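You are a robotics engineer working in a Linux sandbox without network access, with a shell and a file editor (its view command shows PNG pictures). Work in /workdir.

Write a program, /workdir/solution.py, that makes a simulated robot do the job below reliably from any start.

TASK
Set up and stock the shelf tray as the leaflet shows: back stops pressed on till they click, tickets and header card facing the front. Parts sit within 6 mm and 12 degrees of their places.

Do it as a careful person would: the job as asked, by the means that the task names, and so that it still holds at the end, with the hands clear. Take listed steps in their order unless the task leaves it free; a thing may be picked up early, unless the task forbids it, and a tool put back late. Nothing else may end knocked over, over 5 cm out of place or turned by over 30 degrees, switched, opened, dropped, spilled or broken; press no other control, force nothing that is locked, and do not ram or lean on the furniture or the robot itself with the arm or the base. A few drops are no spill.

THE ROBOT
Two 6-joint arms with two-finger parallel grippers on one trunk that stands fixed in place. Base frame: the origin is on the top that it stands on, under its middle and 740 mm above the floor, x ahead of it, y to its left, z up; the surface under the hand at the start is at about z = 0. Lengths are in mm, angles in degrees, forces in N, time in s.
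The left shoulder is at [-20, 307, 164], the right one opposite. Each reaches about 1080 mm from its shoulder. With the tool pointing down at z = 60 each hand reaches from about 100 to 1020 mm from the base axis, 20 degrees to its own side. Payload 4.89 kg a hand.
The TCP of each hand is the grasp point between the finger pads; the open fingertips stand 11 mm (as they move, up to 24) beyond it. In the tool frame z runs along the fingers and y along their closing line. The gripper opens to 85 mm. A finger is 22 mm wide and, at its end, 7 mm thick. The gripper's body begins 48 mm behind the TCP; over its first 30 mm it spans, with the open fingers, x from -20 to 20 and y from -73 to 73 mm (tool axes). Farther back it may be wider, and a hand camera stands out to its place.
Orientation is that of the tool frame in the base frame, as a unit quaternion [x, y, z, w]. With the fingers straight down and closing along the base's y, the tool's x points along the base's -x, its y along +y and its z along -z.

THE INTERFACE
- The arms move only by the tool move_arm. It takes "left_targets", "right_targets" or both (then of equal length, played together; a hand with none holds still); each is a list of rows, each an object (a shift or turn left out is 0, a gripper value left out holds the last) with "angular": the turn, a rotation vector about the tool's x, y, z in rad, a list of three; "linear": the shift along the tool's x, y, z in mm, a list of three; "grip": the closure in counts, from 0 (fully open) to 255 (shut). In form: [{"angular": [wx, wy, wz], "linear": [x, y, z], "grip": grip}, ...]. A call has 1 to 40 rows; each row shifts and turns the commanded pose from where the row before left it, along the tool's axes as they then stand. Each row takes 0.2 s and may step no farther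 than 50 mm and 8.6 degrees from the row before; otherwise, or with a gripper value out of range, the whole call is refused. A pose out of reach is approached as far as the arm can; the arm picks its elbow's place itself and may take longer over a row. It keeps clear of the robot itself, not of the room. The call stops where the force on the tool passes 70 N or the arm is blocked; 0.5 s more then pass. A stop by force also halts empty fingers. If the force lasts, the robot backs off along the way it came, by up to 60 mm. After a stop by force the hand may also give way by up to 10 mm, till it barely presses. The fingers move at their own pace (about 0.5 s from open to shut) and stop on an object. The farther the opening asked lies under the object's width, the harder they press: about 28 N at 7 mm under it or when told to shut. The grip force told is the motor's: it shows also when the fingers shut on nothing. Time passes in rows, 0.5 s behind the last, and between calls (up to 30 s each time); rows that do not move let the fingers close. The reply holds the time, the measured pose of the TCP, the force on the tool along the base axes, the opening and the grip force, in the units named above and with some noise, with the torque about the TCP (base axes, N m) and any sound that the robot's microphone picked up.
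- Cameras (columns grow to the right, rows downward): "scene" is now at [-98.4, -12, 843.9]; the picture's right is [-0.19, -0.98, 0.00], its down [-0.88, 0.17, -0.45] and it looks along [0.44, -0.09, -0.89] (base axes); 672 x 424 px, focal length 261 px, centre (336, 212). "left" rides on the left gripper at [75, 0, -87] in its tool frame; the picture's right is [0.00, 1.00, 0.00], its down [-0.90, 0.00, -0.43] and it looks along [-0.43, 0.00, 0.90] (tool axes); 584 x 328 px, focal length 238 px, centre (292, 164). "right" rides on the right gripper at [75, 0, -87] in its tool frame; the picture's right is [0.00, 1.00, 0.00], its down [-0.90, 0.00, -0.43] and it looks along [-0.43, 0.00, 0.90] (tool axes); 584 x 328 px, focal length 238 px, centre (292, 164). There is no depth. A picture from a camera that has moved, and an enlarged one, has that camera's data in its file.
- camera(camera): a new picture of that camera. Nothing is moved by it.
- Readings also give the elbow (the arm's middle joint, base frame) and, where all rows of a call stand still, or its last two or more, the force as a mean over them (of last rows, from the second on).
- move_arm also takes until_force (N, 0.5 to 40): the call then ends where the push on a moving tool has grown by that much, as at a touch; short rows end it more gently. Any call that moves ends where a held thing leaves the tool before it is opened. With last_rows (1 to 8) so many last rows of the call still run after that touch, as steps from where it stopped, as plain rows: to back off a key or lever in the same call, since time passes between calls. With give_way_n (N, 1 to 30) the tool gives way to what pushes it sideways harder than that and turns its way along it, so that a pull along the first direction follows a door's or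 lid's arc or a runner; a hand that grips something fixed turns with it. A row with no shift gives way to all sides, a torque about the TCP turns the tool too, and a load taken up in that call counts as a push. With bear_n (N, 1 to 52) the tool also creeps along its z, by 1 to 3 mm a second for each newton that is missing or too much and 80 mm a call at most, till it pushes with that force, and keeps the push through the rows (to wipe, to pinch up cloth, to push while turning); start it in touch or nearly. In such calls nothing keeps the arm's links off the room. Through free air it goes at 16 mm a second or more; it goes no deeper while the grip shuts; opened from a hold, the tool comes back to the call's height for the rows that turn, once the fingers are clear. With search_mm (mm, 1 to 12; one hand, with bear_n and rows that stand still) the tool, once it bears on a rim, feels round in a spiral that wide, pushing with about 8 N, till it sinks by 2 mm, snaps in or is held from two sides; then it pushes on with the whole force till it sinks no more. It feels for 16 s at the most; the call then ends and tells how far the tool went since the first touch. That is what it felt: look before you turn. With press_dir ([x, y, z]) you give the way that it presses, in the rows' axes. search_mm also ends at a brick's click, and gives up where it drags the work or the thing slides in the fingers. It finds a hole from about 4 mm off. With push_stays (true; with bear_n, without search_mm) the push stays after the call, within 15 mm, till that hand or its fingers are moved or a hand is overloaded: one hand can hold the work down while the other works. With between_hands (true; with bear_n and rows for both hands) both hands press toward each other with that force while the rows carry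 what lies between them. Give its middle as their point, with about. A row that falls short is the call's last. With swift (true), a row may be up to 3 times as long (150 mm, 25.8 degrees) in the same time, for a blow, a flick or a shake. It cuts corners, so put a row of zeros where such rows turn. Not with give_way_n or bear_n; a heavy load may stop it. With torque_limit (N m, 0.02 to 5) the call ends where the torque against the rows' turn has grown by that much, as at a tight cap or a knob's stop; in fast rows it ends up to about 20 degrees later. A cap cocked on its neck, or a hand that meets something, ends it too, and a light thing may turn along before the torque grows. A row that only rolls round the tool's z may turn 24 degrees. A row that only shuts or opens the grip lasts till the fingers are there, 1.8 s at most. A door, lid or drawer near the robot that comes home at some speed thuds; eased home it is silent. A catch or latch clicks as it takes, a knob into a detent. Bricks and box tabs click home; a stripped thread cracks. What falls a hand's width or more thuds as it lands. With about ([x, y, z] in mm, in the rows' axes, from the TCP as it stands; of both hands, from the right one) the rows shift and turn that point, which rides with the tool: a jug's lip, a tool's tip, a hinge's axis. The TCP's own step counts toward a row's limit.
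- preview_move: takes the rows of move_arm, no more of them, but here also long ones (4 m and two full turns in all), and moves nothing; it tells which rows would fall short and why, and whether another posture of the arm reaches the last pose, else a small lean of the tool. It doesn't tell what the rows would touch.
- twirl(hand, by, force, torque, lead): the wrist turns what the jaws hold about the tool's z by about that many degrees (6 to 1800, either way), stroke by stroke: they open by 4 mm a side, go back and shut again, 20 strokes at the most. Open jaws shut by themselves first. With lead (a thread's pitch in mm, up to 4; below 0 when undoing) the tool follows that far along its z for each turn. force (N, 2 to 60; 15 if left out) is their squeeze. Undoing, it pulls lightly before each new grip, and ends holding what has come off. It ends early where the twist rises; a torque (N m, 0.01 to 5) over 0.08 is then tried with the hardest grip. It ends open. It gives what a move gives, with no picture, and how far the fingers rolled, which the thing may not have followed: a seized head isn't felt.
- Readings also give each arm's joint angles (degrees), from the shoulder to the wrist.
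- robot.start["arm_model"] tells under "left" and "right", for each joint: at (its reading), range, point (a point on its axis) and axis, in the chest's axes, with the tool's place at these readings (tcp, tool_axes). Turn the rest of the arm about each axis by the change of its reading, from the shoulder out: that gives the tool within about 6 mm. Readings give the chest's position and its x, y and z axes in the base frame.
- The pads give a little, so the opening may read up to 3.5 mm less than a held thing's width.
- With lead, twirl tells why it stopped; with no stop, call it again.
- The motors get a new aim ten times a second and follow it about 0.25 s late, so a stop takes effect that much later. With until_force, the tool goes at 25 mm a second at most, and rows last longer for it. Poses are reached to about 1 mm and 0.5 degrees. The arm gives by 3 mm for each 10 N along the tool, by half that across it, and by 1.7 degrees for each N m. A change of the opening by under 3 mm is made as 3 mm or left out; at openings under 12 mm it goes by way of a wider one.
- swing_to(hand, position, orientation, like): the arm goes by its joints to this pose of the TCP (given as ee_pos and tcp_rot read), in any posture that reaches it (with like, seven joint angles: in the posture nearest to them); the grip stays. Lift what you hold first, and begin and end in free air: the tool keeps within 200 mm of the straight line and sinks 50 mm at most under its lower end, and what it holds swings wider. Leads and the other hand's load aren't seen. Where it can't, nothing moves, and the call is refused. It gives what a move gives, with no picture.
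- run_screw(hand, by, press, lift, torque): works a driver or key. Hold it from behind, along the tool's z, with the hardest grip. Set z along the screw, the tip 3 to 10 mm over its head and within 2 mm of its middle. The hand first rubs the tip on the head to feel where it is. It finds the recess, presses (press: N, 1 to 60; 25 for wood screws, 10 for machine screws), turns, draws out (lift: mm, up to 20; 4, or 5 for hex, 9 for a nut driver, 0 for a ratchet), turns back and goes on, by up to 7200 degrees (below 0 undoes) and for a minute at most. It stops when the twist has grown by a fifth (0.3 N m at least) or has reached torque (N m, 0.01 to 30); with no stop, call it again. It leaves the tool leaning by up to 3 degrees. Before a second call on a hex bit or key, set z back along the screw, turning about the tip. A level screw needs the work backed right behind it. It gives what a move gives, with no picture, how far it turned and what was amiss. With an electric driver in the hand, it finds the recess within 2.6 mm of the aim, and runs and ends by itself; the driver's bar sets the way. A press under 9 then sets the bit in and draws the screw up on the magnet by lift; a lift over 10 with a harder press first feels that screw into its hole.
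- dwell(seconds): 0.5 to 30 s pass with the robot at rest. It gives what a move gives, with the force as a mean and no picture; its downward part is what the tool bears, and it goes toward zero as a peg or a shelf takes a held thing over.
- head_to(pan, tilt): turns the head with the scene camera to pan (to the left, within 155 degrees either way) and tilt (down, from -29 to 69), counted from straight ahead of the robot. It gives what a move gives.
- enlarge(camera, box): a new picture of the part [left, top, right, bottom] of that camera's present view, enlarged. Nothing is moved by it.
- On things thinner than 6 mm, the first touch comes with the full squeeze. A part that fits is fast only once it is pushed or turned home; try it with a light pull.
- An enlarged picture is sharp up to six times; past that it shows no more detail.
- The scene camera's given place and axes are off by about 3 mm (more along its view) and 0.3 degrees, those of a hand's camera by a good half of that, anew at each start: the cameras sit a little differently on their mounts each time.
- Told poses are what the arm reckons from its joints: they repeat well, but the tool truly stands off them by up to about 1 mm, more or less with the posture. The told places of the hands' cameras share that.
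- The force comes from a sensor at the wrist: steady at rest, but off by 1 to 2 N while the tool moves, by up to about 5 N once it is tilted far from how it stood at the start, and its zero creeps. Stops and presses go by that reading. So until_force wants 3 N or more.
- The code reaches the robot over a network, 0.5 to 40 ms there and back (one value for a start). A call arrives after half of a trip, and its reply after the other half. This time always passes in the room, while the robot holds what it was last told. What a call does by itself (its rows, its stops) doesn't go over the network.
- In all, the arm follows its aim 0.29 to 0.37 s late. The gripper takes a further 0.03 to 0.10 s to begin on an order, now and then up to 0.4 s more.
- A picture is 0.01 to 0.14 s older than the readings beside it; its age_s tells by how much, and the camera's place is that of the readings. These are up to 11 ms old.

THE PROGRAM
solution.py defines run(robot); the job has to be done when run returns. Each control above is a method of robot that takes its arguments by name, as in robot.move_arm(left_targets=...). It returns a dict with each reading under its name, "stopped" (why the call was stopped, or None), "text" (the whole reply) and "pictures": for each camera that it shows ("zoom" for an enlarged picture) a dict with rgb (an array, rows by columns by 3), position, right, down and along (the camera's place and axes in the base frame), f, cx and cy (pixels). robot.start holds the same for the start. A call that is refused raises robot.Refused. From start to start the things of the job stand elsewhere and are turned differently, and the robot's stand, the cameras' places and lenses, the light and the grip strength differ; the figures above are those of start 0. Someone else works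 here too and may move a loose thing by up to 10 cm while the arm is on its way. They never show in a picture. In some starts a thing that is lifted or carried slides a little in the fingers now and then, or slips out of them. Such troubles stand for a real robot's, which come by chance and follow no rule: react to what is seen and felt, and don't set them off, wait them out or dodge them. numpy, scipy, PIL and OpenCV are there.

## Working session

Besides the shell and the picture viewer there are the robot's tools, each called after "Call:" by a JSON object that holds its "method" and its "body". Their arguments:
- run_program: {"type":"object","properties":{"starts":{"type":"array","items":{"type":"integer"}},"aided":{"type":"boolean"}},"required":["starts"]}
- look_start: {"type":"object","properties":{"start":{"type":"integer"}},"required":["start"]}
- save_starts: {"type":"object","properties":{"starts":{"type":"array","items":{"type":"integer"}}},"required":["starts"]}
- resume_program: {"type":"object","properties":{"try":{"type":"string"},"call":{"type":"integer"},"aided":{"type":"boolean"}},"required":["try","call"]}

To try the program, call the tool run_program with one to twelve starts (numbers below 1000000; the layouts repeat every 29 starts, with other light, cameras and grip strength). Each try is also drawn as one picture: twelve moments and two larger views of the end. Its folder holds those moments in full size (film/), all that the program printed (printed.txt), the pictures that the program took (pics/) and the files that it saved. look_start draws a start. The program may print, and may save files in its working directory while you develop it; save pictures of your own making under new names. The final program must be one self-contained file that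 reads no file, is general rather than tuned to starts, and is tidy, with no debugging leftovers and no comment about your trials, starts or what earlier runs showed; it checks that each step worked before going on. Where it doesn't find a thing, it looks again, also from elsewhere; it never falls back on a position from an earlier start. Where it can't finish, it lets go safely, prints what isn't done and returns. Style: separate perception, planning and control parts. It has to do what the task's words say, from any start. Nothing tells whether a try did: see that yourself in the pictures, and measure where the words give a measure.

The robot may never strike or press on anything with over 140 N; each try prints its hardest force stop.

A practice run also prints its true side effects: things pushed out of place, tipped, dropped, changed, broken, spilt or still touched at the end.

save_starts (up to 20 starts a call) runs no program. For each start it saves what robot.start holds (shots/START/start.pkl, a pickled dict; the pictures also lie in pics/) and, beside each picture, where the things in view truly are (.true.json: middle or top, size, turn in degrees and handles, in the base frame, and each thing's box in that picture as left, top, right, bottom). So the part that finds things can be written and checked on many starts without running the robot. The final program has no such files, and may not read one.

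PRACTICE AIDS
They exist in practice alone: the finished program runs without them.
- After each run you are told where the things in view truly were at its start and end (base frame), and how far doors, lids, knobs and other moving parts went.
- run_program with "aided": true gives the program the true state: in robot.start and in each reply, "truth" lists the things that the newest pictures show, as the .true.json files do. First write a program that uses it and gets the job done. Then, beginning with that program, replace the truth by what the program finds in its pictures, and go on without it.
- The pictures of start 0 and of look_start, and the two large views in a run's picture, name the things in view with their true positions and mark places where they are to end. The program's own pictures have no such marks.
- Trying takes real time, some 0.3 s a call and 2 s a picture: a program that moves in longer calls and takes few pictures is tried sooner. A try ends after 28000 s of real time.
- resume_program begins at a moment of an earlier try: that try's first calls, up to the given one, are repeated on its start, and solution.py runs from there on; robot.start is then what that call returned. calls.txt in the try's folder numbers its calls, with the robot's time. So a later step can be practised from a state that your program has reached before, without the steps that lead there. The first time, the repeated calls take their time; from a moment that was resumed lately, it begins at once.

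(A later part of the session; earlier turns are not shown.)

Call:
{"method": "run_program", "body": {"starts": [203,207,211,215,219,223,227,231,235,239], "aided": false}}

```text
start 203: the program ran to its end; ended at 327 s after 111 calls; force stops 0; side effects: none; picture: runs/043_start203/film.png
truly, at the start (base frame, mm): shelf tray plate middle [157.0, -218.0, 18.0], turned -24.0 degrees; lane divider middle [316.0, -29.0, 36.0], turned -3.0 degrees; lane divider middle [318.0, 5.0, 36.0], turned -3.0 degrees; lane divider middle [320.0, 39.0, 36.0], turned -3.0 degrees; lane divider middle [322.0, 73.0, 36.0], turned -3.0 degrees; front fence middle [492.0, -194.0, 26.0], turned -92.0 degrees; header card middle [484.0, -461.0, 73.0], turned -96.0 degrees; mini liner carton middle [653.0, -463.0, 44.0], turned -58.0 degrees; cotton swab carton middle [386.0, -596.0, 44.0], turned -171.0 degrees; green price ticket middle [274.0, -451.0, 24.0], turned -102.0 degrees; fabric plaster carton middle [391.0, -483.0, 44.0], turned 39.0 degrees; back stop middle [212.0, 74.0, 36.0], turned -88.0 degrees; back stop middle [368.0, 233.0, 36.0], turned -69.0 degrees; back stop middle [480.0, 139.0, 8.0], turned 132.0 degrees; card holder middle [484.0, -461.0, 20.0], turned -96.0 degrees; ticket holder middle [259.0, -524.0, 10.0], turned -102.0 degrees
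truly, at the end (base frame, mm): shelf tray plate middle [157.0, -218.0, 18.0], turned -24.0 degrees; lane divider middle [316.0, -29.0, 36.0], turned -3.0 degrees; lane divider middle [318.0, 5.0, 36.0], turned -3.0 degrees; lane divider middle [320.0, 39.0, 36.0], turned -3.0 degrees; lane divider middle [322.0, 73.0, 36.0], turned -3.0 degrees; front fence middle [492.0, -194.0, 26.0], turned -92.0 degrees; header card middle [484.0, -461.0, 73.0], turned -96.0 degrees; mini liner carton middle [653.0, -463.0, 44.0], turned -58.0 degrees; purple price ticket middle [244.0, -597.0, 24.0], turned -102.0 degrees; cotton swab carton middle [386.0, -596.0, 44.0], turned -171.0 degrees; green price ticket middle [274.0, -451.0, 24.0], turned -102.0 degrees; fabric plaster carton middle [391.0, -483.0, 44.0], turned 39.0 degrees; red price ticket middle [259.0, -524.0, 24.0], turned -102.0 degrees; back stop middle [157.0, -218.0, 48.0], turned 156.0 degrees; back stop middle [89.0, -188.0, 48.0], turned -24.0 degrees; back stop middle [631.0, 48.0, 9.0], turned -137.0 degrees
Setback: the back stop slipped out of the fingers.
Setback: there is no way on with the back stop.
Setback: there is no way on with the back stop.
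Setback: there is no way on with the back stop.
Setback: there is no way on with the back stop.
Setback: there is no way on with the back stop.
Setback: there is no way on with the back stop.
Setback: there is no way on with the back stop.
Setback: there is no way on with the back stop.
Setback: there is no way on with the back stop.
Setback: there is no way on with the back stop.
Setback: there is no way on with the back stop.
Setback: there is no way on with the back stop.
Setback: there is no way on with the back stop.
Setback: there is no way on with the back stop.
Setback: there is no way on with the back stop.
Setback: there is no way on with the back stop.
Setback: there is no way on with the back stop.
Setback: there is no way on with the back stop.
Setback: there is no way on with the back stop.
Setback: there is no way on with the back stop.
Not in place: back stop, divider, divider, divider, divider, fence, purple carton, green carton, red carton, purple ticket, green ticket, red ticket, header card

start 207: the program ran to its end; ended at 1146 s after 414 calls; force stops 0; side effects: none; picture: runs/043_start207/film.png
truly, at the start (base frame, mm): shelf tray plate middle [328.0, 100.0, 18.0], turned -90.0 degrees; lane divider middle [385.0, 290.0, 36.0], turned 1.0 degrees; lane divider middle [385.0, 324.0, 36.0], turned 1.0 degrees; lane divider middle [384.0, 358.0, 36.0], turned 1.0 degrees; lane divider middle [384.0, 392.0, 36.0], turned 1.0 degrees; front fence middle [481.0, 49.0, 26.0], turned -87.0 degrees; header card middle [491.0, -211.0, 73.0], turned -113.0 degrees; mini liner carton middle [127.0, -288.0, 44.0], turned 90.0 degrees; purple price ticket middle [245.0, -294.0, 24.0], turned -100.0 degrees; cotton swab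 carton middle [157.0, -60.0, 44.0], turned 20.0 degrees; green price ticket middle [271.0, -146.0, 24.0], turned -100.0 degrees; fabric plaster carton middle [345.0, -186.0, 44.0], turned -120.0 degrees; red price ticket middle [258.0, -220.0, 24.0], turned -100.0 degrees; back stop middle [269.0, 394.0, 36.0], turned -66.0 degrees; back stop middle [361.0, 505.0, 8.0], turned -114.0 degrees; back stop middle [566.0, 343.0, 8.0], turned -6.0 degrees
truly, at the end (base frame, mm): shelf tray plate middle [328.0, 100.0, 18.0], turned -90.0 degrees; lane divider middle [336.0, 211.0, 40.0], turned 0.0 degrees; lane divider middle [337.0, 137.0, 40.0], turned 0.0 degrees; lane divider middle [336.0, 63.0, 40.0], turned 0.0 degrees; lane divider middle [337.0, -11.0, 40.0], turned 0.0 degrees; front fence middle [266.0, 100.0, 30.0], turned -90.0 degrees; header card middle [411.0, 100.0, 77.0], turned -90.0 degrees; mini liner carton middle [295.0, 174.0, 56.0], turned 90.0 degrees; purple price ticket middle [242.0, 174.0, 28.0], turned -90.0 degrees; cotton swab carton middle [295.0, 100.0, 56.0], turned 90.0 degrees; green price ticket middle [242.0, 100.0, 28.0], turned -90.0 degrees; fabric plaster carton middle [294.0, 26.0, 56.0], turned -91.0 degrees; red price ticket middle [242.0, 26.0, 28.0], turned -90.0 degrees; back stop middle [328.0, 174.0, 48.0], turned -90.0 degrees; back stop middle [328.0, 100.0, 48.0], turned -90.0 degrees; back stop middle [328.0, 26.0, 48.0], turned -90.0 degrees
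Setback: the back stop slipped out of the fingers.
The tray is set up and stocked.

start 211: the program ran to its end; ended at 1221 s after 440 calls; force stops 0; side effects: none; picture: runs/043_start211/film.png
truly, at the start (base frame, mm): shelf tray plate middle [267.0, 193.0, 18.0], turned -30.0 degrees; lane divider middle [418.0, 403.0, 36.0], turned 2.0 degrees; lane divider middle [416.0, 437.0, 36.0], turned 2.0 degrees; lane divider middle [415.0, 471.0, 36.0], turned 2.0 degrees; lane divider middle [413.0, 505.0, 36.0], turned 2.0 degrees; front fence middle [477.0, 165.0, 26.0], turned -86.0 degrees; header card middle [477.0, -136.0, 73.0], turned -80.0 degrees; mini liner carton middle [56.0, 104.0, 44.0], turned 90.0 degrees; purple price ticket middle [276.0, -170.0, 24.0], turned -76.0 degrees; cotton swab carton middle [102.0, -140.0, 44.0], turned 100.0 degrees; green price ticket middle [241.0, -25.0, 24.0], turned -76.0 degrees; fabric plaster carton middle [364.0, -27.0, 44.0], turned 17.0 degrees; red price ticket middle [259.0, -98.0, 24.0], turned -76.0 degrees; back stop middle [192.0, 551.0, 8.0], turned 29.0 degrees; back stop middle [306.0, 569.0, 36.0], turned -55.0 degrees; back stop middle [398.0, 601.0, 36.0], turned -63.0 degrees
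truly, at the end (base frame, mm): shelf tray plate middle [267.0, 193.0, 18.0], turned -30.0 degrees; lane divider middle [239.0, 218.0, 40.0], turned 60.0 degrees; lane divider middle [175.0, 255.0, 40.0], turned 60.0 degrees; lane divider middle [303.0, 181.0, 40.0], turned 60.0 degrees; lane divider middle [367.0, 144.0, 40.0], turned 60.0 degrees; front fence middle [236.0, 139.0, 30.0], turned -30.0 degrees; header card middle [308.0, 265.0, 77.0], turned -30.0 degrees; mini liner carton middle [185.0, 200.0, 56.0], turned 150.0 degrees; purple price ticket middle [160.0, 156.0, 28.0], turned -30.0 degrees; cotton swab carton middle [249.0, 163.0, 56.0], turned 150.0 degrees; green price ticket middle [224.0, 118.0, 28.0], turned -30.0 degrees; fabric plaster carton middle [315.0, 127.0, 56.0], turned -30.0 degrees; red price ticket middle [288.0, 81.0, 28.0], turned -30.0 degrees; back stop middle [331.0, 156.0, 48.0], turned -30.0 degrees; back stop middle [203.0, 230.0, 48.0], turned -30.0 degrees; back stop middle [267.0, 193.0, 48.0], turned -30.0 degrees
Setback: the divider wasn't where it had been.
Setback: the green ticket slipped out of the fingers.
The tray is set up and stocked.

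start 215: the program ran to its end; ended at 1085 s after 354 calls; force stops 0; side effects: none; picture: runs/043_start215/film.png
truly, at the start (base frame, mm): shelf tray plate middle [250.0, -204.0, 18.0], turned 119.0 degrees; lane divider middle [278.0, 18.0, 36.0], turned 6.0 degrees; lane divider middle [275.0, 52.0, 36.0], turned 6.0 degrees; lane divider middle [271.0, 85.0, 36.0], turned 6.0 degrees; lane divider middle [267.0, 119.0, 36.0], turned 6.0 degrees; front fence middle [457.0, -279.0, 26.0], turned -94.0 degrees; header card middle [571.0, -476.0, 73.0], turned -109.0 degrees; mini liner carton middle [421.0, -560.0, 44.0], turned -180.0 degrees; purple price ticket middle [278.0, -587.0, 24.0], turned -91.0 degrees; cotton swab carton middle [405.0, -653.0, 44.0], turned -131.0 degrees; fabric plaster carton middle [117.0, -601.0, 44.0], turned 125.0 degrees; red price ticket middle [279.0, -512.0, 24.0], turned -91.0 degrees; back stop middle [147.0, 71.0, 36.0], turned -130.0 degrees; back stop middle [259.0, 211.0, 36.0], turned -121.0 degrees; back stop middle [440.0, 125.0, 36.0], turned -45.0 degrees; shelf tray leaflet middle [659.0, -123.0, 133.0], turned -92.0 degrees
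truly, at the end (base frame, mm): shelf tray plate middle [250.0, -204.0, 18.0], turned 118.0 degrees; lane divider middle [296.0, -305.0, 40.0], turned 29.0 degrees; lane divider middle [261.0, -240.0, 40.0], turned 29.0 degrees; lane divider middle [225.0, -176.0, 40.0], turned 29.0 degrees; lane divider middle [190.0, -110.0, 40.0], turned 28.0 degrees; front fence middle [305.0, -174.0, 30.0], turned -61.0 degrees; header card middle [177.0, -243.0, 77.0], turned 118.0 degrees; mini liner carton middle [315.0, -253.0, 56.0], turned 118.0 degrees; purple price ticket middle [361.0, -228.0, 28.0], turned 118.0 degrees; cotton swab carton middle [279.0, -189.0, 56.0], turned -62.0 degrees; green price ticket middle [325.0, -163.0, 28.0], turned 119.0 degrees; fabric plaster carton middle [243.0, -123.0, 56.0], turned 119.0 degrees; red price ticket middle [290.0, -98.0, 28.0], turned 119.0 degrees; back stop middle [215.0, -139.0, 48.0], turned -61.0 degrees; back stop middle [250.0, -204.0, 48.0], turned -62.0 degrees; back stop middle [285.0, -269.0, 48.0], turned -62.0 degrees
The tray is set up and stocked.

start 219: the program ran to its end; ended at 1186 s after 415 calls; force stops 0; side effects: none; picture: runs/043_start219/film.png
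truly, at the start (base frame, mm): shelf tray plate middle [328.0, 0.0, 18.0], turned -90.0 degrees; lane divider middle [331.0, 202.0, 36.0], turned 1.0 degrees; lane divider middle [331.0, 236.0, 36.0], turned 1.0 degrees; lane divider middle [330.0, 270.0, 36.0], turned 1.0 degrees; lane divider middle [330.0, 304.0, 36.0], turned 1.0 degrees; front fence middle [477.0, -6.0, 26.0], turned -94.0 degrees; header card middle [588.0, -272.0, 73.0], turned -83.0 degrees; mini liner carton middle [125.0, -112.0, 44.0], turned -112.0 degrees; purple price ticket middle [251.0, -399.0, 24.0], turned -92.0 degrees; cotton swab carton middle [445.0, -369.0, 44.0], turned -15.0 degrees; green price ticket middle [257.0, -249.0, 24.0], turned -92.0 degrees; fabric plaster carton middle [383.0, -218.0, 44.0], turned 101.0 degrees; red price ticket middle [254.0, -324.0, 24.0], turned -92.0 degrees; back stop middle [191.0, 320.0, 36.0], turned -80.0 degrees; back stop middle [372.0, 407.0, 36.0], turned -47.0 degrees; shelf tray leaflet middle [631.0, 173.0, 133.0], turned -87.0 degrees
truly, at the end (base frame, mm): shelf tray plate middle [328.0, 0.0, 18.0], turned -90.0 degrees; lane divider middle [337.0, -113.0, 40.0], turned 0.0 degrees; lane divider middle [336.0, -35.0, 40.0], turned 0.0 degrees; lane divider middle [336.0, 37.0, 40.0], turned 0.0 degrees; lane divider middle [337.0, 111.0, 40.0], turned 0.0 degrees; front fence middle [266.0, 0.0, 30.0], turned -90.0 degrees; header card middle [411.0, 0.0, 77.0], turned -90.0 degrees; mini liner carton middle [295.0, 75.0, 56.0], turned -90.0 degrees; purple price ticket middle [242.0, 74.0, 28.0], turned -90.0 degrees; cotton swab carton middle [296.0, -1.0, 56.0], turned 89.0 degrees; green price ticket middle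 [242.0, 0.0, 28.0], turned -90.0 degrees; fabric plaster carton middle [294.0, -74.0, 56.0], turned 90.0 degrees; red price ticket middle [242.0, -74.0, 28.0], turned -90.0 degrees; back stop middle [328.0, -74.0, 48.0], turned 90.0 degrees; back stop middle [328.0, 0.0, 48.0], turned -90.0 degrees; back stop middle [328.0, 74.0, 48.0], turned -90.0 degrees
Setback: the fence slipped out of the fingers.
Setback: the red carton slipped out of the fingers.
The tray is set up and stocked.

start 223: the program ran to its end; ended at 969 s after 353 calls; force stops 0; side effects: none; picture: runs/043_start223/film.png
truly, at the start (base frame, mm): shelf tray plate middle [298.0, 49.0, 18.0], turned -10.0 degrees; lane divider middle [438.0, 287.0, 36.0], turned 18.0 degrees; lane divider middle [428.0, 320.0, 36.0], turned 18.0 degrees; lane divider middle [417.0, 352.0, 36.0], turned 18.0 degrees; lane divider middle [407.0, 384.0, 36.0], turned 18.0 degrees; front fence middle [518.0, 91.0, 26.0], turned -90.0 degrees; header card middle [407.0, -214.0, 73.0], turned -109.0 degrees; mini liner carton middle [348.0, -417.0, 44.0], turned -109.0 degrees; purple price ticket middle [277.0, -285.0, 24.0], turned -89.0 degrees; cotton swab carton middle [565.0, -213.0, 44.0], turned -179.0 degrees; green price ticket middle [276.0, -135.0, 24.0], turned -89.0 degrees; fabric plaster carton middle [91.0, -138.0, 44.0], turned -157.0 degrees; red price ticket middle [276.0, -210.0, 24.0], turned -89.0 degrees; back stop middle [428.0, 520.0, 8.0], turned 105.0 degrees; shelf tray leaflet middle [674.0, 204.0, 133.0], turned -86.0 degrees; card holder middle [407.0, -214.0, 20.0], turned -109.0 degrees
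truly, at the end (base frame, mm): shelf tray plate middle [298.0, 49.0, 18.0], turned -10.0 degrees; lane divider middle [408.0, 37.0, 40.0], turned 80.0 degrees; lane divider middle [336.0, 50.0, 40.0], turned 79.0 degrees; lane divider middle [263.0, 64.0, 40.0], turned 80.0 degrees; lane divider middle [190.0, 77.0, 40.0], turned 80.0 degrees; front fence middle [287.0, -13.0, 30.0], turned -10.0 degrees; header card middle [312.0, 131.0, 77.0], turned -10.0 degrees; mini liner carton middle [218.0, 29.0, 56.0], turned -10.0 degrees; purple price ticket middle [209.0, -22.0, 28.0], turned -11.0 degrees; cotton swab carton middle [291.0, 16.0, 56.0], turned 170.0 degrees; green price ticket middle [283.0, -35.0, 28.0], turned -10.0 degrees; fabric plaster carton middle [365.0, 3.0, 56.0], turned 170.0 degrees; red price ticket middle [355.0, -48.0, 28.0], turned -10.0 degrees; back stop middle [371.0, 36.0, 48.0], turned 169.0 degrees; back stop middle [225.0, 63.0, 48.0], turned -11.0 degrees; back stop middle [298.0, 49.0, 48.0], turned -10.0 degrees
The tray is set up and stocked.

start 227: the program ran to its end; ended at 1007 s after 372 calls; force stops 0; side effects: none; picture: runs/043_start227/film.png
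truly, at the start (base frame, mm): shelf tray plate middle [274.0, 64.0, 18.0], turned -178.0 degrees; lane divider middle [344.0, 228.0, 36.0], turned 11.0 degrees; lane divider middle [337.0, 261.0, 36.0], turned 11.0 degrees; lane divider middle [330.0, 294.0, 36.0], turned 11.0 degrees; lane divider middle [324.0, 328.0, 36.0], turned 11.0 degrees; front fence middle [478.0, 93.0, 26.0], turned -96.0 degrees; header card middle [380.0, -284.0, 73.0], turned -92.0 degrees; mini liner carton middle [412.0, -102.0, 44.0], turned -61.0 degrees; purple price ticket middle [235.0, -300.0, 24.0], turned -88.0 degrees; cotton swab carton middle [480.0, -392.0, 44.0], turned -7.0 degrees; green price ticket middle [231.0, -151.0, 24.0], turned -88.0 degrees; fabric plaster carton middle [516.0, -234.0, 44.0], turned 79.0 degrees; red price ticket middle [233.0, -226.0, 24.0], turned -88.0 degrees; back stop middle [212.0, 452.0, 8.0], turned 98.0 degrees; back stop middle [305.0, 471.0, 36.0], turned -129.0 degrees; back stop middle [490.0, 304.0, 36.0], turned -110.0 degrees
truly, at the end (base frame, mm): shelf tray plate middle [274.0, 65.0, 18.0], turned -178.0 degrees; lane divider middle [385.0, 61.0, 40.0], turned 93.0 degrees; lane divider middle [163.0, 51.0, 40.0], turned -87.0 degrees; lane divider middle [237.0, 55.0, 40.0], turned -88.0 degrees; lane divider middle [311.0, 59.0, 40.0], turned -88.0 degrees; front fence middle [272.0, 127.0, 30.0], turned -178.0 degrees; header card middle [276.0, -18.0, 77.0], turned -178.0 degrees; mini liner carton middle [348.0, 101.0, 56.0], turned 2.0 degrees; purple price ticket middle [344.0, 154.0, 28.0], turned -177.0 degrees; cotton swab carton middle [272.0, 99.0, 56.0], turned 2.0 degrees; green price ticket middle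 [270.0, 151.0, 28.0], turned -178.0 degrees; fabric plaster carton middle [197.0, 96.0, 56.0], turned 2.0 degrees; red price ticket middle [197.0, 147.0, 28.0], turned -178.0 degrees; back stop middle [200.0, 62.0, 48.0], turned -177.0 degrees; back stop middle [348.0, 68.0, 48.0], turned -178.0 degrees; back stop middle [274.0, 65.0, 48.0], turned -178.0 degrees
The tray is set up and stocked.

start 231: the program ran to its end; ended at 1091 s after 374 calls; force stops 0; side effects: none; picture: runs/043_start231/film.png
truly, at the start (base frame, mm): shelf tray plate middle [212.0, 8.0, 18.0], turned -2.0 degrees; lane divider middle [314.0, 158.0, 36.0], turned 12.0 degrees; lane divider middle [308.0, 191.0, 36.0], turned 12.0 degrees; lane divider middle [301.0, 225.0, 36.0], turned 12.0 degrees; lane divider middle [294.0, 258.0, 36.0], turned 12.0 degrees; front fence middle [428.0, -35.0, 26.0], turned -88.0 degrees; header card middle [396.0, -294.0, 73.0], turned -76.0 degrees; purple price ticket middle [236.0, -328.0, 24.0], turned -110.0 degrees; cotton swab carton middle [139.0, -186.0, 44.0], turned -115.0 degrees; green price ticket middle [287.0, -187.0, 24.0], turned -110.0 degrees; fabric plaster carton middle [551.0, -209.0, 44.0], turned -20.0 degrees; red price ticket middle [262.0, -257.0, 24.0], turned -110.0 degrees; back stop middle [196.0, 426.0, 36.0], turned -104.0 degrees; back stop middle [308.0, 391.0, 36.0], turned -104.0 degrees; back stop middle [414.0, 377.0, 8.0], turned 17.0 degrees; shelf tray leaflet middle [606.0, 135.0, 133.0], turned -82.0 degrees
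truly, at the end (base frame, mm): shelf tray plate middle [212.0, 8.0, 18.0], turned -2.0 degrees; lane divider middle [176.0, 18.0, 40.0], turned 88.0 degrees; lane divider middle [249.0, 15.0, 40.0], turned 88.0 degrees; lane divider middle [324.0, 12.0, 40.0], turned 88.0 degrees; lane divider middle [101.0, 20.0, 40.0], turned -92.0 degrees; front fence middle [210.0, -55.0, 30.0], turned -2.0 degrees; header card middle [216.0, 91.0, 77.0], turned -2.0 degrees; mini liner carton middle [136.0, -22.0, 56.0], turned -2.0 degrees; purple price ticket middle [135.0, -75.0, 28.0], turned -2.0 degrees; cotton swab carton middle [211.0, -24.0, 56.0], turned 178.0 degrees; green price ticket middle [209.0, -78.0, 28.0], turned -2.0 degrees; fabric plaster carton middle [285.0, -28.0, 56.0], turned -2.0 degrees; red price ticket middle [283.0, -81.0, 28.0], turned -2.0 degrees; back stop middle [286.0, 5.0, 48.0], turned 178.0 degrees; back stop middle [138.0, 11.0, 48.0], turned 178.0 degrees; back stop middle [212.0, 8.0, 48.0], turned 178.0 degrees
The tray is set up and stocked.

start 235: the program ran to its end; ended at 1083 s after 383 calls; force stops 0; side effects: none; picture: runs/043_start235/film.png
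truly, at the start (base frame, mm): shelf tray plate middle [257.0, -105.0, 18.0], turned -49.0 degrees; lane divider middle [301.0, 105.0, 36.0], turned -1.0 degrees; lane divider middle [302.0, 139.0, 36.0], turned -1.0 degrees; lane divider middle [302.0, 173.0, 36.0], turned -1.0 degrees; lane divider middle [302.0, 207.0, 36.0], turned -1.0 degrees; front fence middle [482.0, -55.0, 26.0], turned -101.0 degrees; header card middle [525.0, -422.0, 73.0], turned -99.0 degrees; mini liner carton middle [187.0, -494.0, 44.0], turned -66.0 degrees; purple price ticket middle [266.0, -508.0, 24.0], turned -94.0 degrees; cotton swab carton middle [391.0, -554.0, 44.0], turned -155.0 degrees; green price ticket middle [277.0, -358.0, 24.0], turned -94.0 degrees; fabric plaster carton middle [170.0, -321.0, 44.0], turned -147.0 degrees; red price ticket middle [272.0, -433.0, 24.0], turned -94.0 degrees; back stop middle [95.0, 148.0, 8.0], turned -164.0 degrees; back stop middle [422.0, 179.0, 36.0], turned -103.0 degrees; back stop middle [418.0, 284.0, 36.0], turned -71.0 degrees
truly, at the end (base frame, mm): shelf tray plate middle [257.0, -105.0, 18.0], turned -49.0 degrees; lane divider middle [189.0, -16.0, 40.0], turned 41.0 degrees; lane divider middle [238.0, -72.0, 40.0], turned 42.0 degrees; lane divider middle [288.0, -127.0, 40.0], turned 42.0 degrees; lane divider middle [336.0, -183.0, 40.0], turned 42.0 degrees; front fence middle [210.0, -146.0, 30.0], turned -48.0 degrees; header card middle [319.0, -50.0, 77.0], turned -48.0 degrees; mini liner carton middle [182.0, -72.0, 56.0], turned -48.0 degrees; purple price ticket middle [144.0, -106.0, 28.0], turned -49.0 degrees; cotton swab carton middle [233.0, -126.0, 56.0], turned 131.0 degrees; green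 price ticket middle [193.0, -162.0, 28.0], turned -49.0 degrees; fabric plaster carton middle [280.0, -182.0, 56.0], turned -49.0 degrees; red price ticket middle [242.0, -218.0, 28.0], turned -49.0 degrees; back stop middle [306.0, -160.0, 48.0], turned -49.0 degrees; back stop middle [257.0, -105.0, 48.0], turned -49.0 degrees; back stop middle [208.0, -49.0, 48.0], turned -49.0 degrees
The tray is set up and stocked.

start 239: the program ran to its end; ended at 1148 s after 407 calls; force stops 0; side effects: none; picture: runs/043_start239/film.png
truly, at the start (base frame, mm): shelf tray plate middle [285.0, -96.0, 18.0], turned 13.0 degrees; lane divider middle [402.0, 100.0, 36.0], turned 20.0 degrees; lane divider middle [390.0, 132.0, 36.0], turned 20.0 degrees; lane divider middle [379.0, 164.0, 36.0], turned 20.0 degrees; lane divider middle [367.0, 196.0, 36.0], turned 20.0 degrees; front fence middle [494.0, -117.0, 26.0], turned -97.0 degrees; header card middle [498.0, -439.0, 73.0], turned -96.0 degrees; mini liner carton middle [360.0, -422.0, 44.0], turned 161.0 degrees; purple price ticket middle [187.0, -496.0, 24.0], turned -109.0 degrees; cotton swab carton middle [351.0, -544.0, 44.0], turned -86.0 degrees; green price ticket middle [235.0, -354.0, 24.0], turned -109.0 degrees; fabric plaster carton middle [321.0, -328.0, 44.0], turned 122.0 degrees; red price ticket middle [211.0, -425.0, 24.0], turned -109.0 degrees; back stop middle [172.0, 237.0, 36.0], turned -121.0 degrees; back stop middle [255.0, 270.0, 36.0], turned -67.0 degrees; back stop middle [434.0, 316.0, 36.0], turned -93.0 degrees
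truly, at the end (base frame, mm): shelf tray plate middle [285.0, -96.0, 18.0], turned 13.0 degrees; lane divider middle [175.0, -114.0, 40.0], turned 103.0 degrees; lane divider middle [247.0, -97.0, 40.0], turned 103.0 degrees; lane divider middle [319.0, -80.0, 40.0], turned 103.0 degrees; lane divider middle [392.0, -64.0, 40.0], turned 103.0 degrees; front fence middle [299.0, -157.0, 30.0], turned -167.0 degrees; header card middle [266.0, -15.0, 77.0], turned 13.0 degrees; mini liner carton middle [220.0, -146.0, 56.0], turned -167.0 degrees; purple price ticket middle [233.0, -196.0, 28.0], turned 13.0 degrees; cotton swab carton middle [292.0, -129.0, 56.0], turned 13.0 degrees; green price ticket middle [304.0, -180.0, 28.0], turned 13.0 degrees; fabric plaster carton middle [364.0, -113.0, 56.0], turned -167.0 degrees; red price ticket middle [376.0, -164.0, 28.0], turned 13.0 degrees; back stop middle [213.0, -113.0, 48.0], turned -167.0 degrees; back stop middle [285.0, -96.0, 48.0], turned 13.0 degrees; back stop middle [357.0, -80.0, 48.0], turned -167.0 degrees
The tray is set up and stocked.
```

View /workdir/runs/043_start203/film.png

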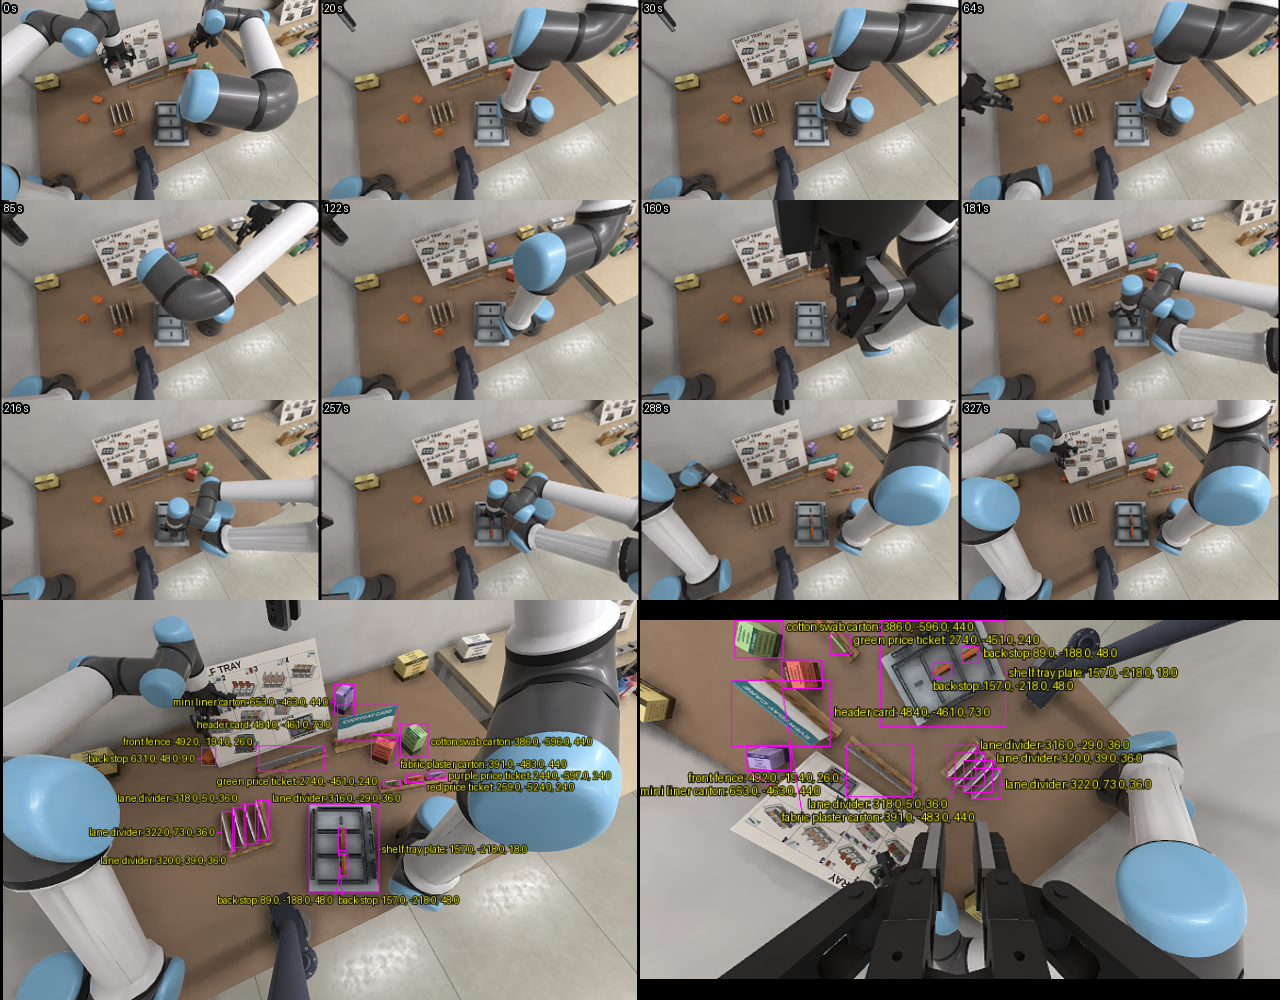

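```bash
cd /workdir; cp -r dev/src dev/snap/v043; cp solution.py dev/snap/solution_v043.py; cat dev/src/f_plan.py
```

```text
def own_slack(posture, hand):
    """By how much an arm with its load keeps clear of itself and the trunk; below zero it doesn't."""
    links, root, hand = posture.links, posture.hull[posture.ROOT], hand.at(posture.tool)
    load = hand[len(OPEN_HAND):]
    return min(root.clearance(links[posture.WRIST]) - 8, root.clearance(hand) - 7, links[posture.FOREARM].clearance(hand) - 15,
               TRUNK.clearance(hand) - 18, TRUNK.clearance(posture.hull) - 11, load.clearance(TURRETS) - 3,
               np.linalg.norm((posture.tool[:3, 3] - base_of(posture.side))[:2]) - INNER_REACH)


def slack(posture, hand, obstacles, margin):
    """The same, also for the room."""
    if posture is None:
        return -99.0
    return min(hand.at(posture.tool).clearance(obstacles, max(margin, 0) + 30) - margin,
               posture.hull[posture.BEYOND].clearance(obstacles) - 8, own_slack(posture, hand))


def slack_between(posture, hand, neighbour, far_hand=OPEN_HAND):
    """The same for the other arm."""
    hand, far_hand = hand.at(posture.tool), far_hand.at(neighbour.tool)
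    return min(neighbour.hull.clearance(posture.hull), neighbour.hull.clearance(hand),
               posture.hull.clearance(far_hand), hand.clearance(far_hand, 60) - 12) - 26


def upright(side, pan, roll=0):
    """The posture in which an arm waits."""
    return Posture(side, (pan, 0, 30, 30, 90, roll))


def swing(a, b):
    """The postures from one to another, with all joints moving together."""
    count = int(np.ceil(np.abs(a.joints - b.joints) @ SWEEPS / 2)) + 1
    return [Posture(a.side, joints) for joints in np.linspace(a.joints, b.joints, count + 1)]


@dataclass
class Reach:
    """A hand on a part, with a clear way to it, and the other arm's rests that leave that way clear."""
    side: str
    grasp: Grasp
    tool: np.ndarray
    rests: list
    cost: float
    way: np.ndarray = None          # the direction that the hand comes from
    lift: np.ndarray = None         # its first move once it has the part


@dataclass
class Carry:
    part: Thing
    spot: Spot
    pick: Reach
    put: Reach
    cost: float
    meeting: np.ndarray = None      # the part's pose as it goes from one hand to the other


@contextlib.contextmanager
def supposed(part, spot):
    """For planning ahead, takes a part as set down at a spot."""
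    before = dict(vars(part))
    vars(part).update(vars(spot), found=True, doubtful=False, hold=None)
    yield
    vars(part).update(before)


def cheapest(carries):
    return min(filter(None, carries), key=lambda carry: carry.cost, default=None)


def suits(grasp, spot):
    """Whether a part can be set down there from above in this grasp."""
    tool = spot.pose @ grasp.tool
    return tool[2, 2] < -0.42 and abs(tool[2, 1]) < 0.15 and (grasp.final or not spot.slot or spot.carrier.kind is not PLATE)


class Planner:
    """Chooses hands, grasps and ways, for the world and the arms as they now stand."""

    def __init__(self, world, postures, barred=(), stalls=()):
        self.world, self.postures, self.barred, self.stalls = world, postures, barred, stalls
        self.random = np.random.default_rng(0)
        self.pans = {side: self.pan_span(postures[side]) for side in SIDES}
        self.rests = {side: self.rest_postures(side) for side in SIDES}

    def obstacles(self, *without):
        return Boxes.joined([self.world.room(), self.world.obstacles(*without)])

    def pan_span(self, posture):
        """How far an arm can pan before its shoulder meets something."""
        obstacles, now = self.world.obstacles(), posture.joints[0]

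        def room(pan):
            return upright(posture.side, pan).hull[Posture.SHOULDER].clearance(obstacles)

        least = min(3.0, room(now) - 0.01)
        return [list(itertools.takewhile(lambda pan: room(pan) >= least, np.arange(now, 170 * way, way)))[-1]
                for way in (-1, 1)]

    def rest_postures(self, side):
        low, high = self.pans[side]
        pans = sorted(set(np.clip((-135, -90, -62, -45, 0, 40, 80), low, high).round()))
        postures, obstacles = [upright(side, pan) for pan in pans], self.obstacles()
        return [posture for posture in postures if slack(posture, OPEN_HAND, obstacles, 30) > 5]

    def rests_beside(self, postures, hand):
        """The other arm's rests that leave room for these postures."""
        return [rest for rest in self.rests[other(postures[0].side)]
                if all(slack_between(posture, hand, rest) >= 0 for posture in postures)]

    def reaching(self, side, tool):
        """The posture for a pose that the arm can get to, or None."""
        posture, (low, high) = Posture.reaching(side, tool), self.pans[side]
        barred = any(side == failed and max(difference(tool, pose)) < 25 for failed, pose in self.barred)
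        return posture if posture and low - 1 <= posture.joints[0] <= high + 1 and not barred else None

    def outlook(self, side, point, height, degrees):
        """A pose, with the tool at this height and turned about so far, from which the hand's camera sees a point."""
        obstacles, sight = self.obstacles(), CAMERA_MOUNT[:3, 2]
        aimed = CAMERA_MOUNT[:3, 3] + sight * (height - CAMERA_MOUNT[2, 3]) / sight[2]
        steps = itertools.product(both_signs((0, 1, 2, 3)), both_signs((0, 1, 2, 3)), both_signs((0, 1, 2)), (0, 1, 2))
        for x, y, turns, up in sorted(steps, key=np.linalg.norm):
            tool = (shift(point[0] + x * height / 6, point[1] + y * height / 6, up * 40)
                    @ turn(Z, degrees + 20 * turns) @ DOWN @ shift(*-aimed))
            posture = self.reaching(side, tool)
            if slack(posture, OPEN_HAND, obstacles, TRAVEL_MARGIN + 5) >= 0 and self.rests_beside([posture], OPEN_HAND):
                return posture
        return None

    def reach(self, side, part, pose, grasp, gap, slanting=False):
        """How a hand with this opening comes down to the part at this pose, steeply or along its fingers, or None."""
        tool, obstacles = pose @ grasp.tool, self.obstacles(part)
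        way = -tool[:3, 2] if slanting else way_out(tool)
        lift = way_out(tool) if slanting and part.slot else way
        steps = [along(way, out) for out in (0, 104, 20, 45, 70)] + [along(lift, 40)] * (lift is not way)
        postures = [self.reaching(side, step @ tool) for step in steps]
        if None in postures:
            return None
        load = Boxes.joined([gripper(gap), part.kind.shape.boxes.at(inverse(grasp.tool))])
        least = min(slack(postures[0], gripper(grasp.width), obstacles, GRASP_MARGIN),
                    *(own_slack(posture, load) for posture in [postures[1]] + postures[3:]))
        obstacles = Boxes.joined([obstacles, part.kind.shape.boxes.at(pose)])
        for posture in postures:
            least = least if least < 0 else min(least, slack(posture, gripper(gap), obstacles, GRASP_MARGIN))
        rests = least >= 0 and self.rests_beside(postures[:2], load)
        if not rests:
            return None
        distance = np.linalg.norm(tool[:2, 3] - base_of(side)[:2])
        return Reach(side, grasp, tool, rests, 4 / (1 + least) + max(0, distance - 750) / 80 + 3 * slanting
                     + (postures[0].joints[5] / 170) ** 4 + 2 * (1 - len(rests) / len(self.rests[other(side)])), way, 30 * lift)

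    def approach(self, side, part, grasp):
        """How an empty hand gets to a grasp on a part, or None."""
        reach = functools.partial(self.reach, side, part, part.pose, grasp, grasp.opening)
        may_slant = (part.pose @ grasp.tool)[2, 2] > -0.8 and way_out(part.pose @ grasp.tool)[2] > 0.98
        return reach() or (reach(slanting=True) if may_slant else None)

    def picks(self, part):
        """The grasps on a part where it is, and a function that tells the reaches for one of them."""
        pose, hold = part.pose, part.hold
        if hold:
            return [hold.grasp], lambda grasp: [Reach(hold.side, grasp, pose @ grasp.tool, [], 0)]

        @functools.lru_cache(maxsize=None)
        def reaches(grasp):
            return list(filter(None, (self.approach(side, part, grasp) for side in SIDES)))

        return grasps_on(part), reaches

    def vacant(self, part, spot):
        """Whether no stray part lies in the way down to a spot."""
        strays = Boxes.joined(thing.boxes for thing in self.world.things
                              if thing.kind in PARTS and thing is not part and not self.world.in_place(thing))
        return all(part.kind.shape.boxes.at(shift(z=up) @ spot.pose).clearance(strays) > 0 for up in (0, part.kind.height))

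    def puts(self, part, side, grasp, spots):
        for spot in spots:
            put = suits(grasp, spot) and self.vacant(part, spot) and self.reach(side, part, spot.pose, grasp, grasp.release)
            if put:
                # A ticket is set in with the camera over the tray's front, where no carton hides the plate.
                put.cost += 2 * (spot.carrier is self.world.plate and part.kind is TICKET and grasp.tool[1, 0] > 0)
                yield spot, put

    def direct(self, part, picks, spots):
        """The cheapest carry in one hand."""
        (grasps, reaches), carries = picks, []
        for grasp in [grasp for grasp in grasps if suits(grasp, spots[0])]:
            if any(grasp.cost > carry.cost - 1 for carry in carries) or len(carries) > 7:
                break
            carries += [Carry(part, spot, pick, put, grasp.cost + pick.cost + put.cost
                              + difference(part.pose, spot.pose)[1] / 180)
                        for pick in reaches(grasp) for spot, put in self.puts(part, pick.side, grasp, spots)]
        return cheapest(carries)

    def handed_over(self, part, picks, spots):
        """The cheapest carry in which one hand takes the part from the other."""
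        grasps, reaches = picks
        starts = list(itertools.islice(itertools.chain.from_iterable(map(reaches, grasps)), 80))
        ends = [end for grasp in top_grasps(part.kind) if starts and grasp.final and grasp.opening > grasp.width + 10
                for side in SIDES for end in self.puts(part, side, grasp, spots)]
        carries = [Carry(part, spot, pick, put, 10 + pick.grasp.cost + pick.cost + put.grasp.cost + put.cost)
                   for pick in starts for spot, put in ends if put.side != pick.side]
        apart = (carry for carry in sorted(carries, key=lambda carry: carry.cost) if share(carry.pick.grasp, carry.put.grasp))
        for carry in itertools.islice(apart, 25):
            carry.meeting = self.meeting(carry)
            if carry.meeting is not None:
                return carry
        return None

    def meeting(self, carry):
        """A pose in mid-air at which both hands can hold the part, or None."""
        reaches = carry.pick, carry.put
        left, right = (reach.grasp.tool for reach in sorted(reaches, key=lambda reach: reach.side))
        apart = unit(right[:3, 2] - left[:3, 2])
        ahead = unit(np.cross(left[:3, 2] + right[:3, 2] + 0.01 * left[:3, 0], apart))
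        level, obstacles = inverse(frame(np.column_stack([ahead, apart, np.cross(ahead, apart)]))), self.obstacles(carry.part)
        for pitch, yaw, y, x in itertools.product((0, 30, 60), (0, 25, -25), (0, 150, -150, 300, -300), (380, 280, 480)):
            pose = shift(x, y, 300) @ turn(Z, yaw) @ turn(Y, -pitch) @ level
            postures = [[self.reaching(reach.side, pose @ reach.grasp.tool @ shift(z=-back)) for back in (0, 60, 120)]
                        for reach in reaches]
            if (all(slack(posture, loaded(carry.part, reach.grasp), obstacles, 30) >= 0
                    for reach, way in zip(reaches, postures) for posture in way)
                    and postures[0][0].hull.clearance(postures[1][0].hull) > 25
                    and all(self.rests_beside(way[::2], OPEN_HAND) for way in postures)):
                return pose
        return None

    def free_points(self, part):
        """Open points on the table, the roomiest near the part first; most of them within reach of both hands."""
        (near, _), (right, left) = self.world.table
        size = part.kind.shape.size.max()
        points = table_grid(((near + 150, 600), (right + 150, left - 150)), 30, 10).reshape(-1, 3)
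        room = np.minimum(self.world.obstacles(part).distance(points), 110 + size / 4)
        nearer, farther = np.sort([np.linalg.norm((points - base_of(side))[:, :2], axis=1) for side in SIDES], 0)
        worth = room - 0.15 * np.linalg.norm(points - part.position, axis=1) + 0.6 * np.minimum(nearer, 380)
        chosen = []
        for i in np.argsort(-worth):
            if (room[i] > 16 + size / 2 and nearer[i] > 250 and (len(chosen) < 3 or farther[i] < 820)
                    and all(np.linalg.norm(points[i, :2] - point) > 80 for point in chosen)):
                chosen.append(points[i, :2])
        return chosen[:9]

    def way_stations(self, part, standing):
        """Groups of like spots where the part can stand, or lie, till it is taken anew."""
        if standing and part.kind not in (STOP, CARTON):
            return [[Spot(holder.pose @ slot.floor @ shift(z=part.kind.height / 2) @ turn(Z, flip), holder, slot)]
                    for holder in self.world.things if holder.kind in HOLDERS for slot in holder.kind.slots
                    if slot.takes(part.kind) and self.world.sitting_in(slot) in (None, part) for flip in (0, 180)]
        rests = part.kind.rests[:1] if standing else [max(lying_ways(part.kind), key=lambda rest: rest[2, :3] @ part.pose[2, :3])]
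        return [[Spot(shift(*point) @ turn(Z, degrees + flip) @ rest) for flip in ((0, 180) if standing else (0,))]
                for point in self.free_points(part) for degrees in range(0, 180 if standing else 360, 60) for rest in rests]

    def next_carry(self, slots):
        """The cheapest carry towards one of these slots, by as few way stations as can be."""
        parts = [part for part in self.world.kit if part.hold] or self.world.loose_parts
        pairs = [(part, slot) for slot in (slots if len(slots[0].kind.colours) > 1 else slots[:1])
                 for part in parts if (part.kind, part.colour) == (slot.kind, slot.colour)]
        direct = {pair: self.plan(*pair, 0) for pair in pairs}
        roundabout = filter(None, (self.plan(*pair) for pair in pairs if not direct[pair]))
        if slots[0].kind is CARTON:
            # A carton in the tray may stand in a shoulder's way, so those that change hands are fetched first.
            carry = next(roundabout, None) or cheapest(direct.values())
        else:
            carry = cheapest(direct.values()) or next(roundabout, None)
        carry = carry or self.make_room(pairs)
        if carry:
            carry.put.rests = self.open_rests(carry)
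        return carry

    def make_room(self, pairs):
        """A carry that takes aside a part which keeps a hand or a shoulder from one of these parts and slots."""
        wanted = [part for part, _ in pairs]
        for part in self.world.loose_parts:
            if part not in wanted and not part.carrier and not any(other_part.hold for other_part in wanted):
                with supposed(part, Spot(shift(z=-1000))):
                    later = Planner(self.world, self.postures, self.barred)
                    helps = any(later.plan(*pair, 1) for pair in pairs)
                carry = helps and self.set_down(part)
                if carry:
                    return carry
        return None

    def open_rests(self, carry):
        """Those rests of the idle arm from which it still gets to the most parts after this carry."""
        with supposed(carry.part, carry.spot):
            busy, obstacles = Posture.reaching(carry.put.side, carry.put.tool), self.world.obstacles()
            rests = [rest for rest in carry.put.rests if rest.hull[Posture.SHOULDER].clearance(obstacles) > 2]
            spans = [tuple(np.round(self.pan_span(rest), -1)) for rest in rests]
            if len(set(spans)) < 2:
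                return rests or carry.put.rests
            counts = {}
            for span, rest in dict(zip(spans, rests)).items():
                later = Planner(self.world, {busy.side: busy, rest.side: rest})
                counts[span] = sum(any(map(reaches, grasps)) for grasps, reaches in map(later.picks, self.world.loose_parts))
        return [rest for rest, span in zip(rests, spans) if counts[span] == max(counts.values())]

    def plan(self, part, slot, stops=2):
        """The next carry towards a slot of the plate, by at most so many way stations."""
        plate, picks = self.world.plate, self.picks(part)
        spots = [Spot(seat, plate, slot) for seat in self.world.seats(slot)]
        carry = not part.doubtful and self.direct(part, picks, spots)
        if carry or not stops:
            return carry or None
        return (self.detour(part, slot, self.direct, picks, True, 0)
                or not part.doubtful and self.handed_over(part, picks, spots)
                or self.detour(part, slot, self.handed_over, picks, True, 0)
                or stops > 1 and self.detour(part, slot, self.direct, picks, False, 1) or None)

    def detour(self, part, slot, means, picks, standing, stops):
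        """The best carry to a way station from which the part can go on."""
        options = []
        for spots in self.way_stations(part, standing):
            first = means(part, picks, spots)
            if first:
                with supposed(part, first.spot):
                    second = self.plan(part, slot, stops)
                if second:
                    first.cost += second.cost
                    options.append(first)
            if len(options) >= 3:
                break
        return cheapest(options)

    def set_down(self, part):
        """A carry of a part to any spot where it stays."""
        picks, stations = self.picks(part), self.way_stations(part, True) + self.way_stations(part, False)
        return next(filter(None, (self.direct(part, picks, spots) for spots in stations)), None)

    def tray_pull(self):
        """A short pull on the empty tray's middle post, if the mast leaves an upright hand no room at some slot."""
        plate, obstacles = self.world.plate, self.world.obstacles(self.world.plate)
        hands = [[gripper(grasp.release).at(plate.pose @ slot.seat @ grasp.tool) for grasp in top_grasps(slot.kind)
                  if grasp.final and grasp.tool[2, 2] < -0.999] for slot in PLATE.slots]

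        def room(offset):
            return min(max(min(hand.at(shift(*offset + up * Z)).clearance(MAST_FOOT, 10) for up in (0, 25, 50))
                           for hand in ways) for ways in hands)

        if room(0 * X) > 3:
            return None
        offsets = [apply(turn(Z, degrees), length * X) for length in (20, 30, 40) for degrees in range(-90, 91, 30)]
        offsets = [offset for offset in offsets if plate.boxes.at(shift(*offset)).clearance(obstacles) > 12]
        grasps = list(pinches(PLATE.slots[1].floor[:3, 3] + 1.5 * Z, Y, -Z, POST[1], 0, low=True))
        for offset in sorted(offsets, key=lambda offset: np.linalg.norm(offset) / 10 - room(offset))[:3]:
            spot = Spot(shift(*offset) @ plate.pose)
            carry = cheapest(Carry(plate, spot, pick, put, grasp.cost + pick.cost) for grasp in grasps for side in SIDES
                             for pick in filter(None, [self.approach(side, plate, grasp)])
                             for put in filter(None, [self.reach(side, plate, spot.pose, grasp, grasp.release)]))
            if carry:
                carry.pick.lift = offset
                return carry
        return None

    def passable(self, carry):
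        """Whether the hand that picks a part up has a route onwards with it."""
        pick, hand = carry.pick, loaded(carry.part, carry.pick.grasp)
        onward = carry.meeting @ pick.grasp.tool if carry.meeting is not None else shift(z=104) @ carry.put.tool
        start, goal = (Posture.reaching(pick.side, tool) for tool in (shift(*pick.lift) @ pick.tool, onward))
        return bool(start and goal) and any(self.route(start, goal, hand, rest, OPEN_HAND, carry.part) is not None
                                            for rest in self.rests_beside([goal], hand))

    def route(self, start, goal, hand, neighbour, far_hand, *without):
        """Legs of tool poses from one posture to another, or None."""
        obstacles, corners = self.obstacles(*without), hand.corners().reshape(-1, 3)
        low, high = self.pans[start.side]
        stalls = [(place, min(STALL_RADIUS, np.linalg.norm(start.tool[:3, 3] - place)))
                  for side, place in self.stalls if side == start.side]

        def room(posture, margin=TRAVEL_MARGIN):
            own = slack(posture, hand, obstacles, margin)
            return own if posture is None else min(own, slack_between(posture, hand, neighbour, far_hand),
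                                                   *(np.linalg.norm(posture.tool[:3, 3] - place) - radius for place, radius in stalls))

        def in_the_open(posture):
            return (posture is not None and low - 2 <= posture.joints[0] <= high + 2
                    and apply(posture.tool, corners)[:, 2].min() >= TRAVEL_HEIGHT and room(posture) >= -4)

        def clear(postures):
            return all(in_the_open(postures[i]) for i in self.random.permutation(len(postures)))

        def rises(end):
            """Ways up from an end that come out into the open: straight, or else bent, rather towards the shoulder."""
            way, margin = [end], min(hand.at(end.tool).clearance(obstacles), 0)
            least = min(room(end, margin), 0) - 3
            inward = unit((base_of(end.side) - end.tool[:3, 3]) * (1, 1, 0))
            while way[-1] and (len(way) == 1 or way[-1].tool[2, 3] < 520):
                if in_the_open(way[-1]):
                    yield list(way)
                    margin, least = TRAVEL_MARGIN, -4
                up = Posture.reaching(end.side, shift(z=20) @ way[-1].tool)
                bent = (Posture.reaching(end.side, along(0.5 * Z + apply(turn(Z, degrees), inward), 20) @ way[-1].tool)
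                        for degrees in (0, 180, 35, -35, 70, -70))
                way.append(up if room(up, margin) >= least else next((one for one in bent if room(one) >= -4), None))

        def legs(*ways):
            return [[posture.tool for posture in way] for way in ways if len(way) > 1]

        def branch(tree, via):
            """Joins a posture to the nearest end in a tree of ways; gives the ways that lead to it, or None."""
            end, ways = min(tree, key=lambda node: np.abs(node[0].joints - via.joints) @ SWEEPS + 25 * len(node[1]))
            if not clear(swing(end, via)):
                return None
            tree.append((via, ways + [swing(end, via)]))
            return tree[-1][1]

        ups, downs = list(rises(start)), list(rises(goal))
        if not ups or not downs:
            return None
        pairs = [[min(ways, key=lambda way: abs(way[-1].tool[2, 3] - height)) for ways in (ups, downs)]
                 for height in range(90, 541, 25)]
        for up, down in pairs:
            across = swing(up[-1], down[-1])
            if clear(across):
                return legs(up, across, down[::-1])
        trees = [[(way[-1], [way]) for way in ways] for ways in zip(*pairs)]
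        for _ in range(400):
            up, down = pairs[self.random.integers(len(pairs))]
            joints = up[-1].joints + (down[-1].joints - up[-1].joints) * self.random.uniform(-0.1, 1.1, 6)
            joints[:3] += self.random.normal(0, 22, 3)
            joints[3:5] = joints[1] + joints[2], 90
            via = Posture.reaching(start.side, Posture(start.side, joints).tool)
            if not in_the_open(via):
                continue
            out, back = (branch(tree, via) for tree in trees)
            if out and back:
                return legs(*out, *(way[::-1] for way in back[::-1]))
        return None
```

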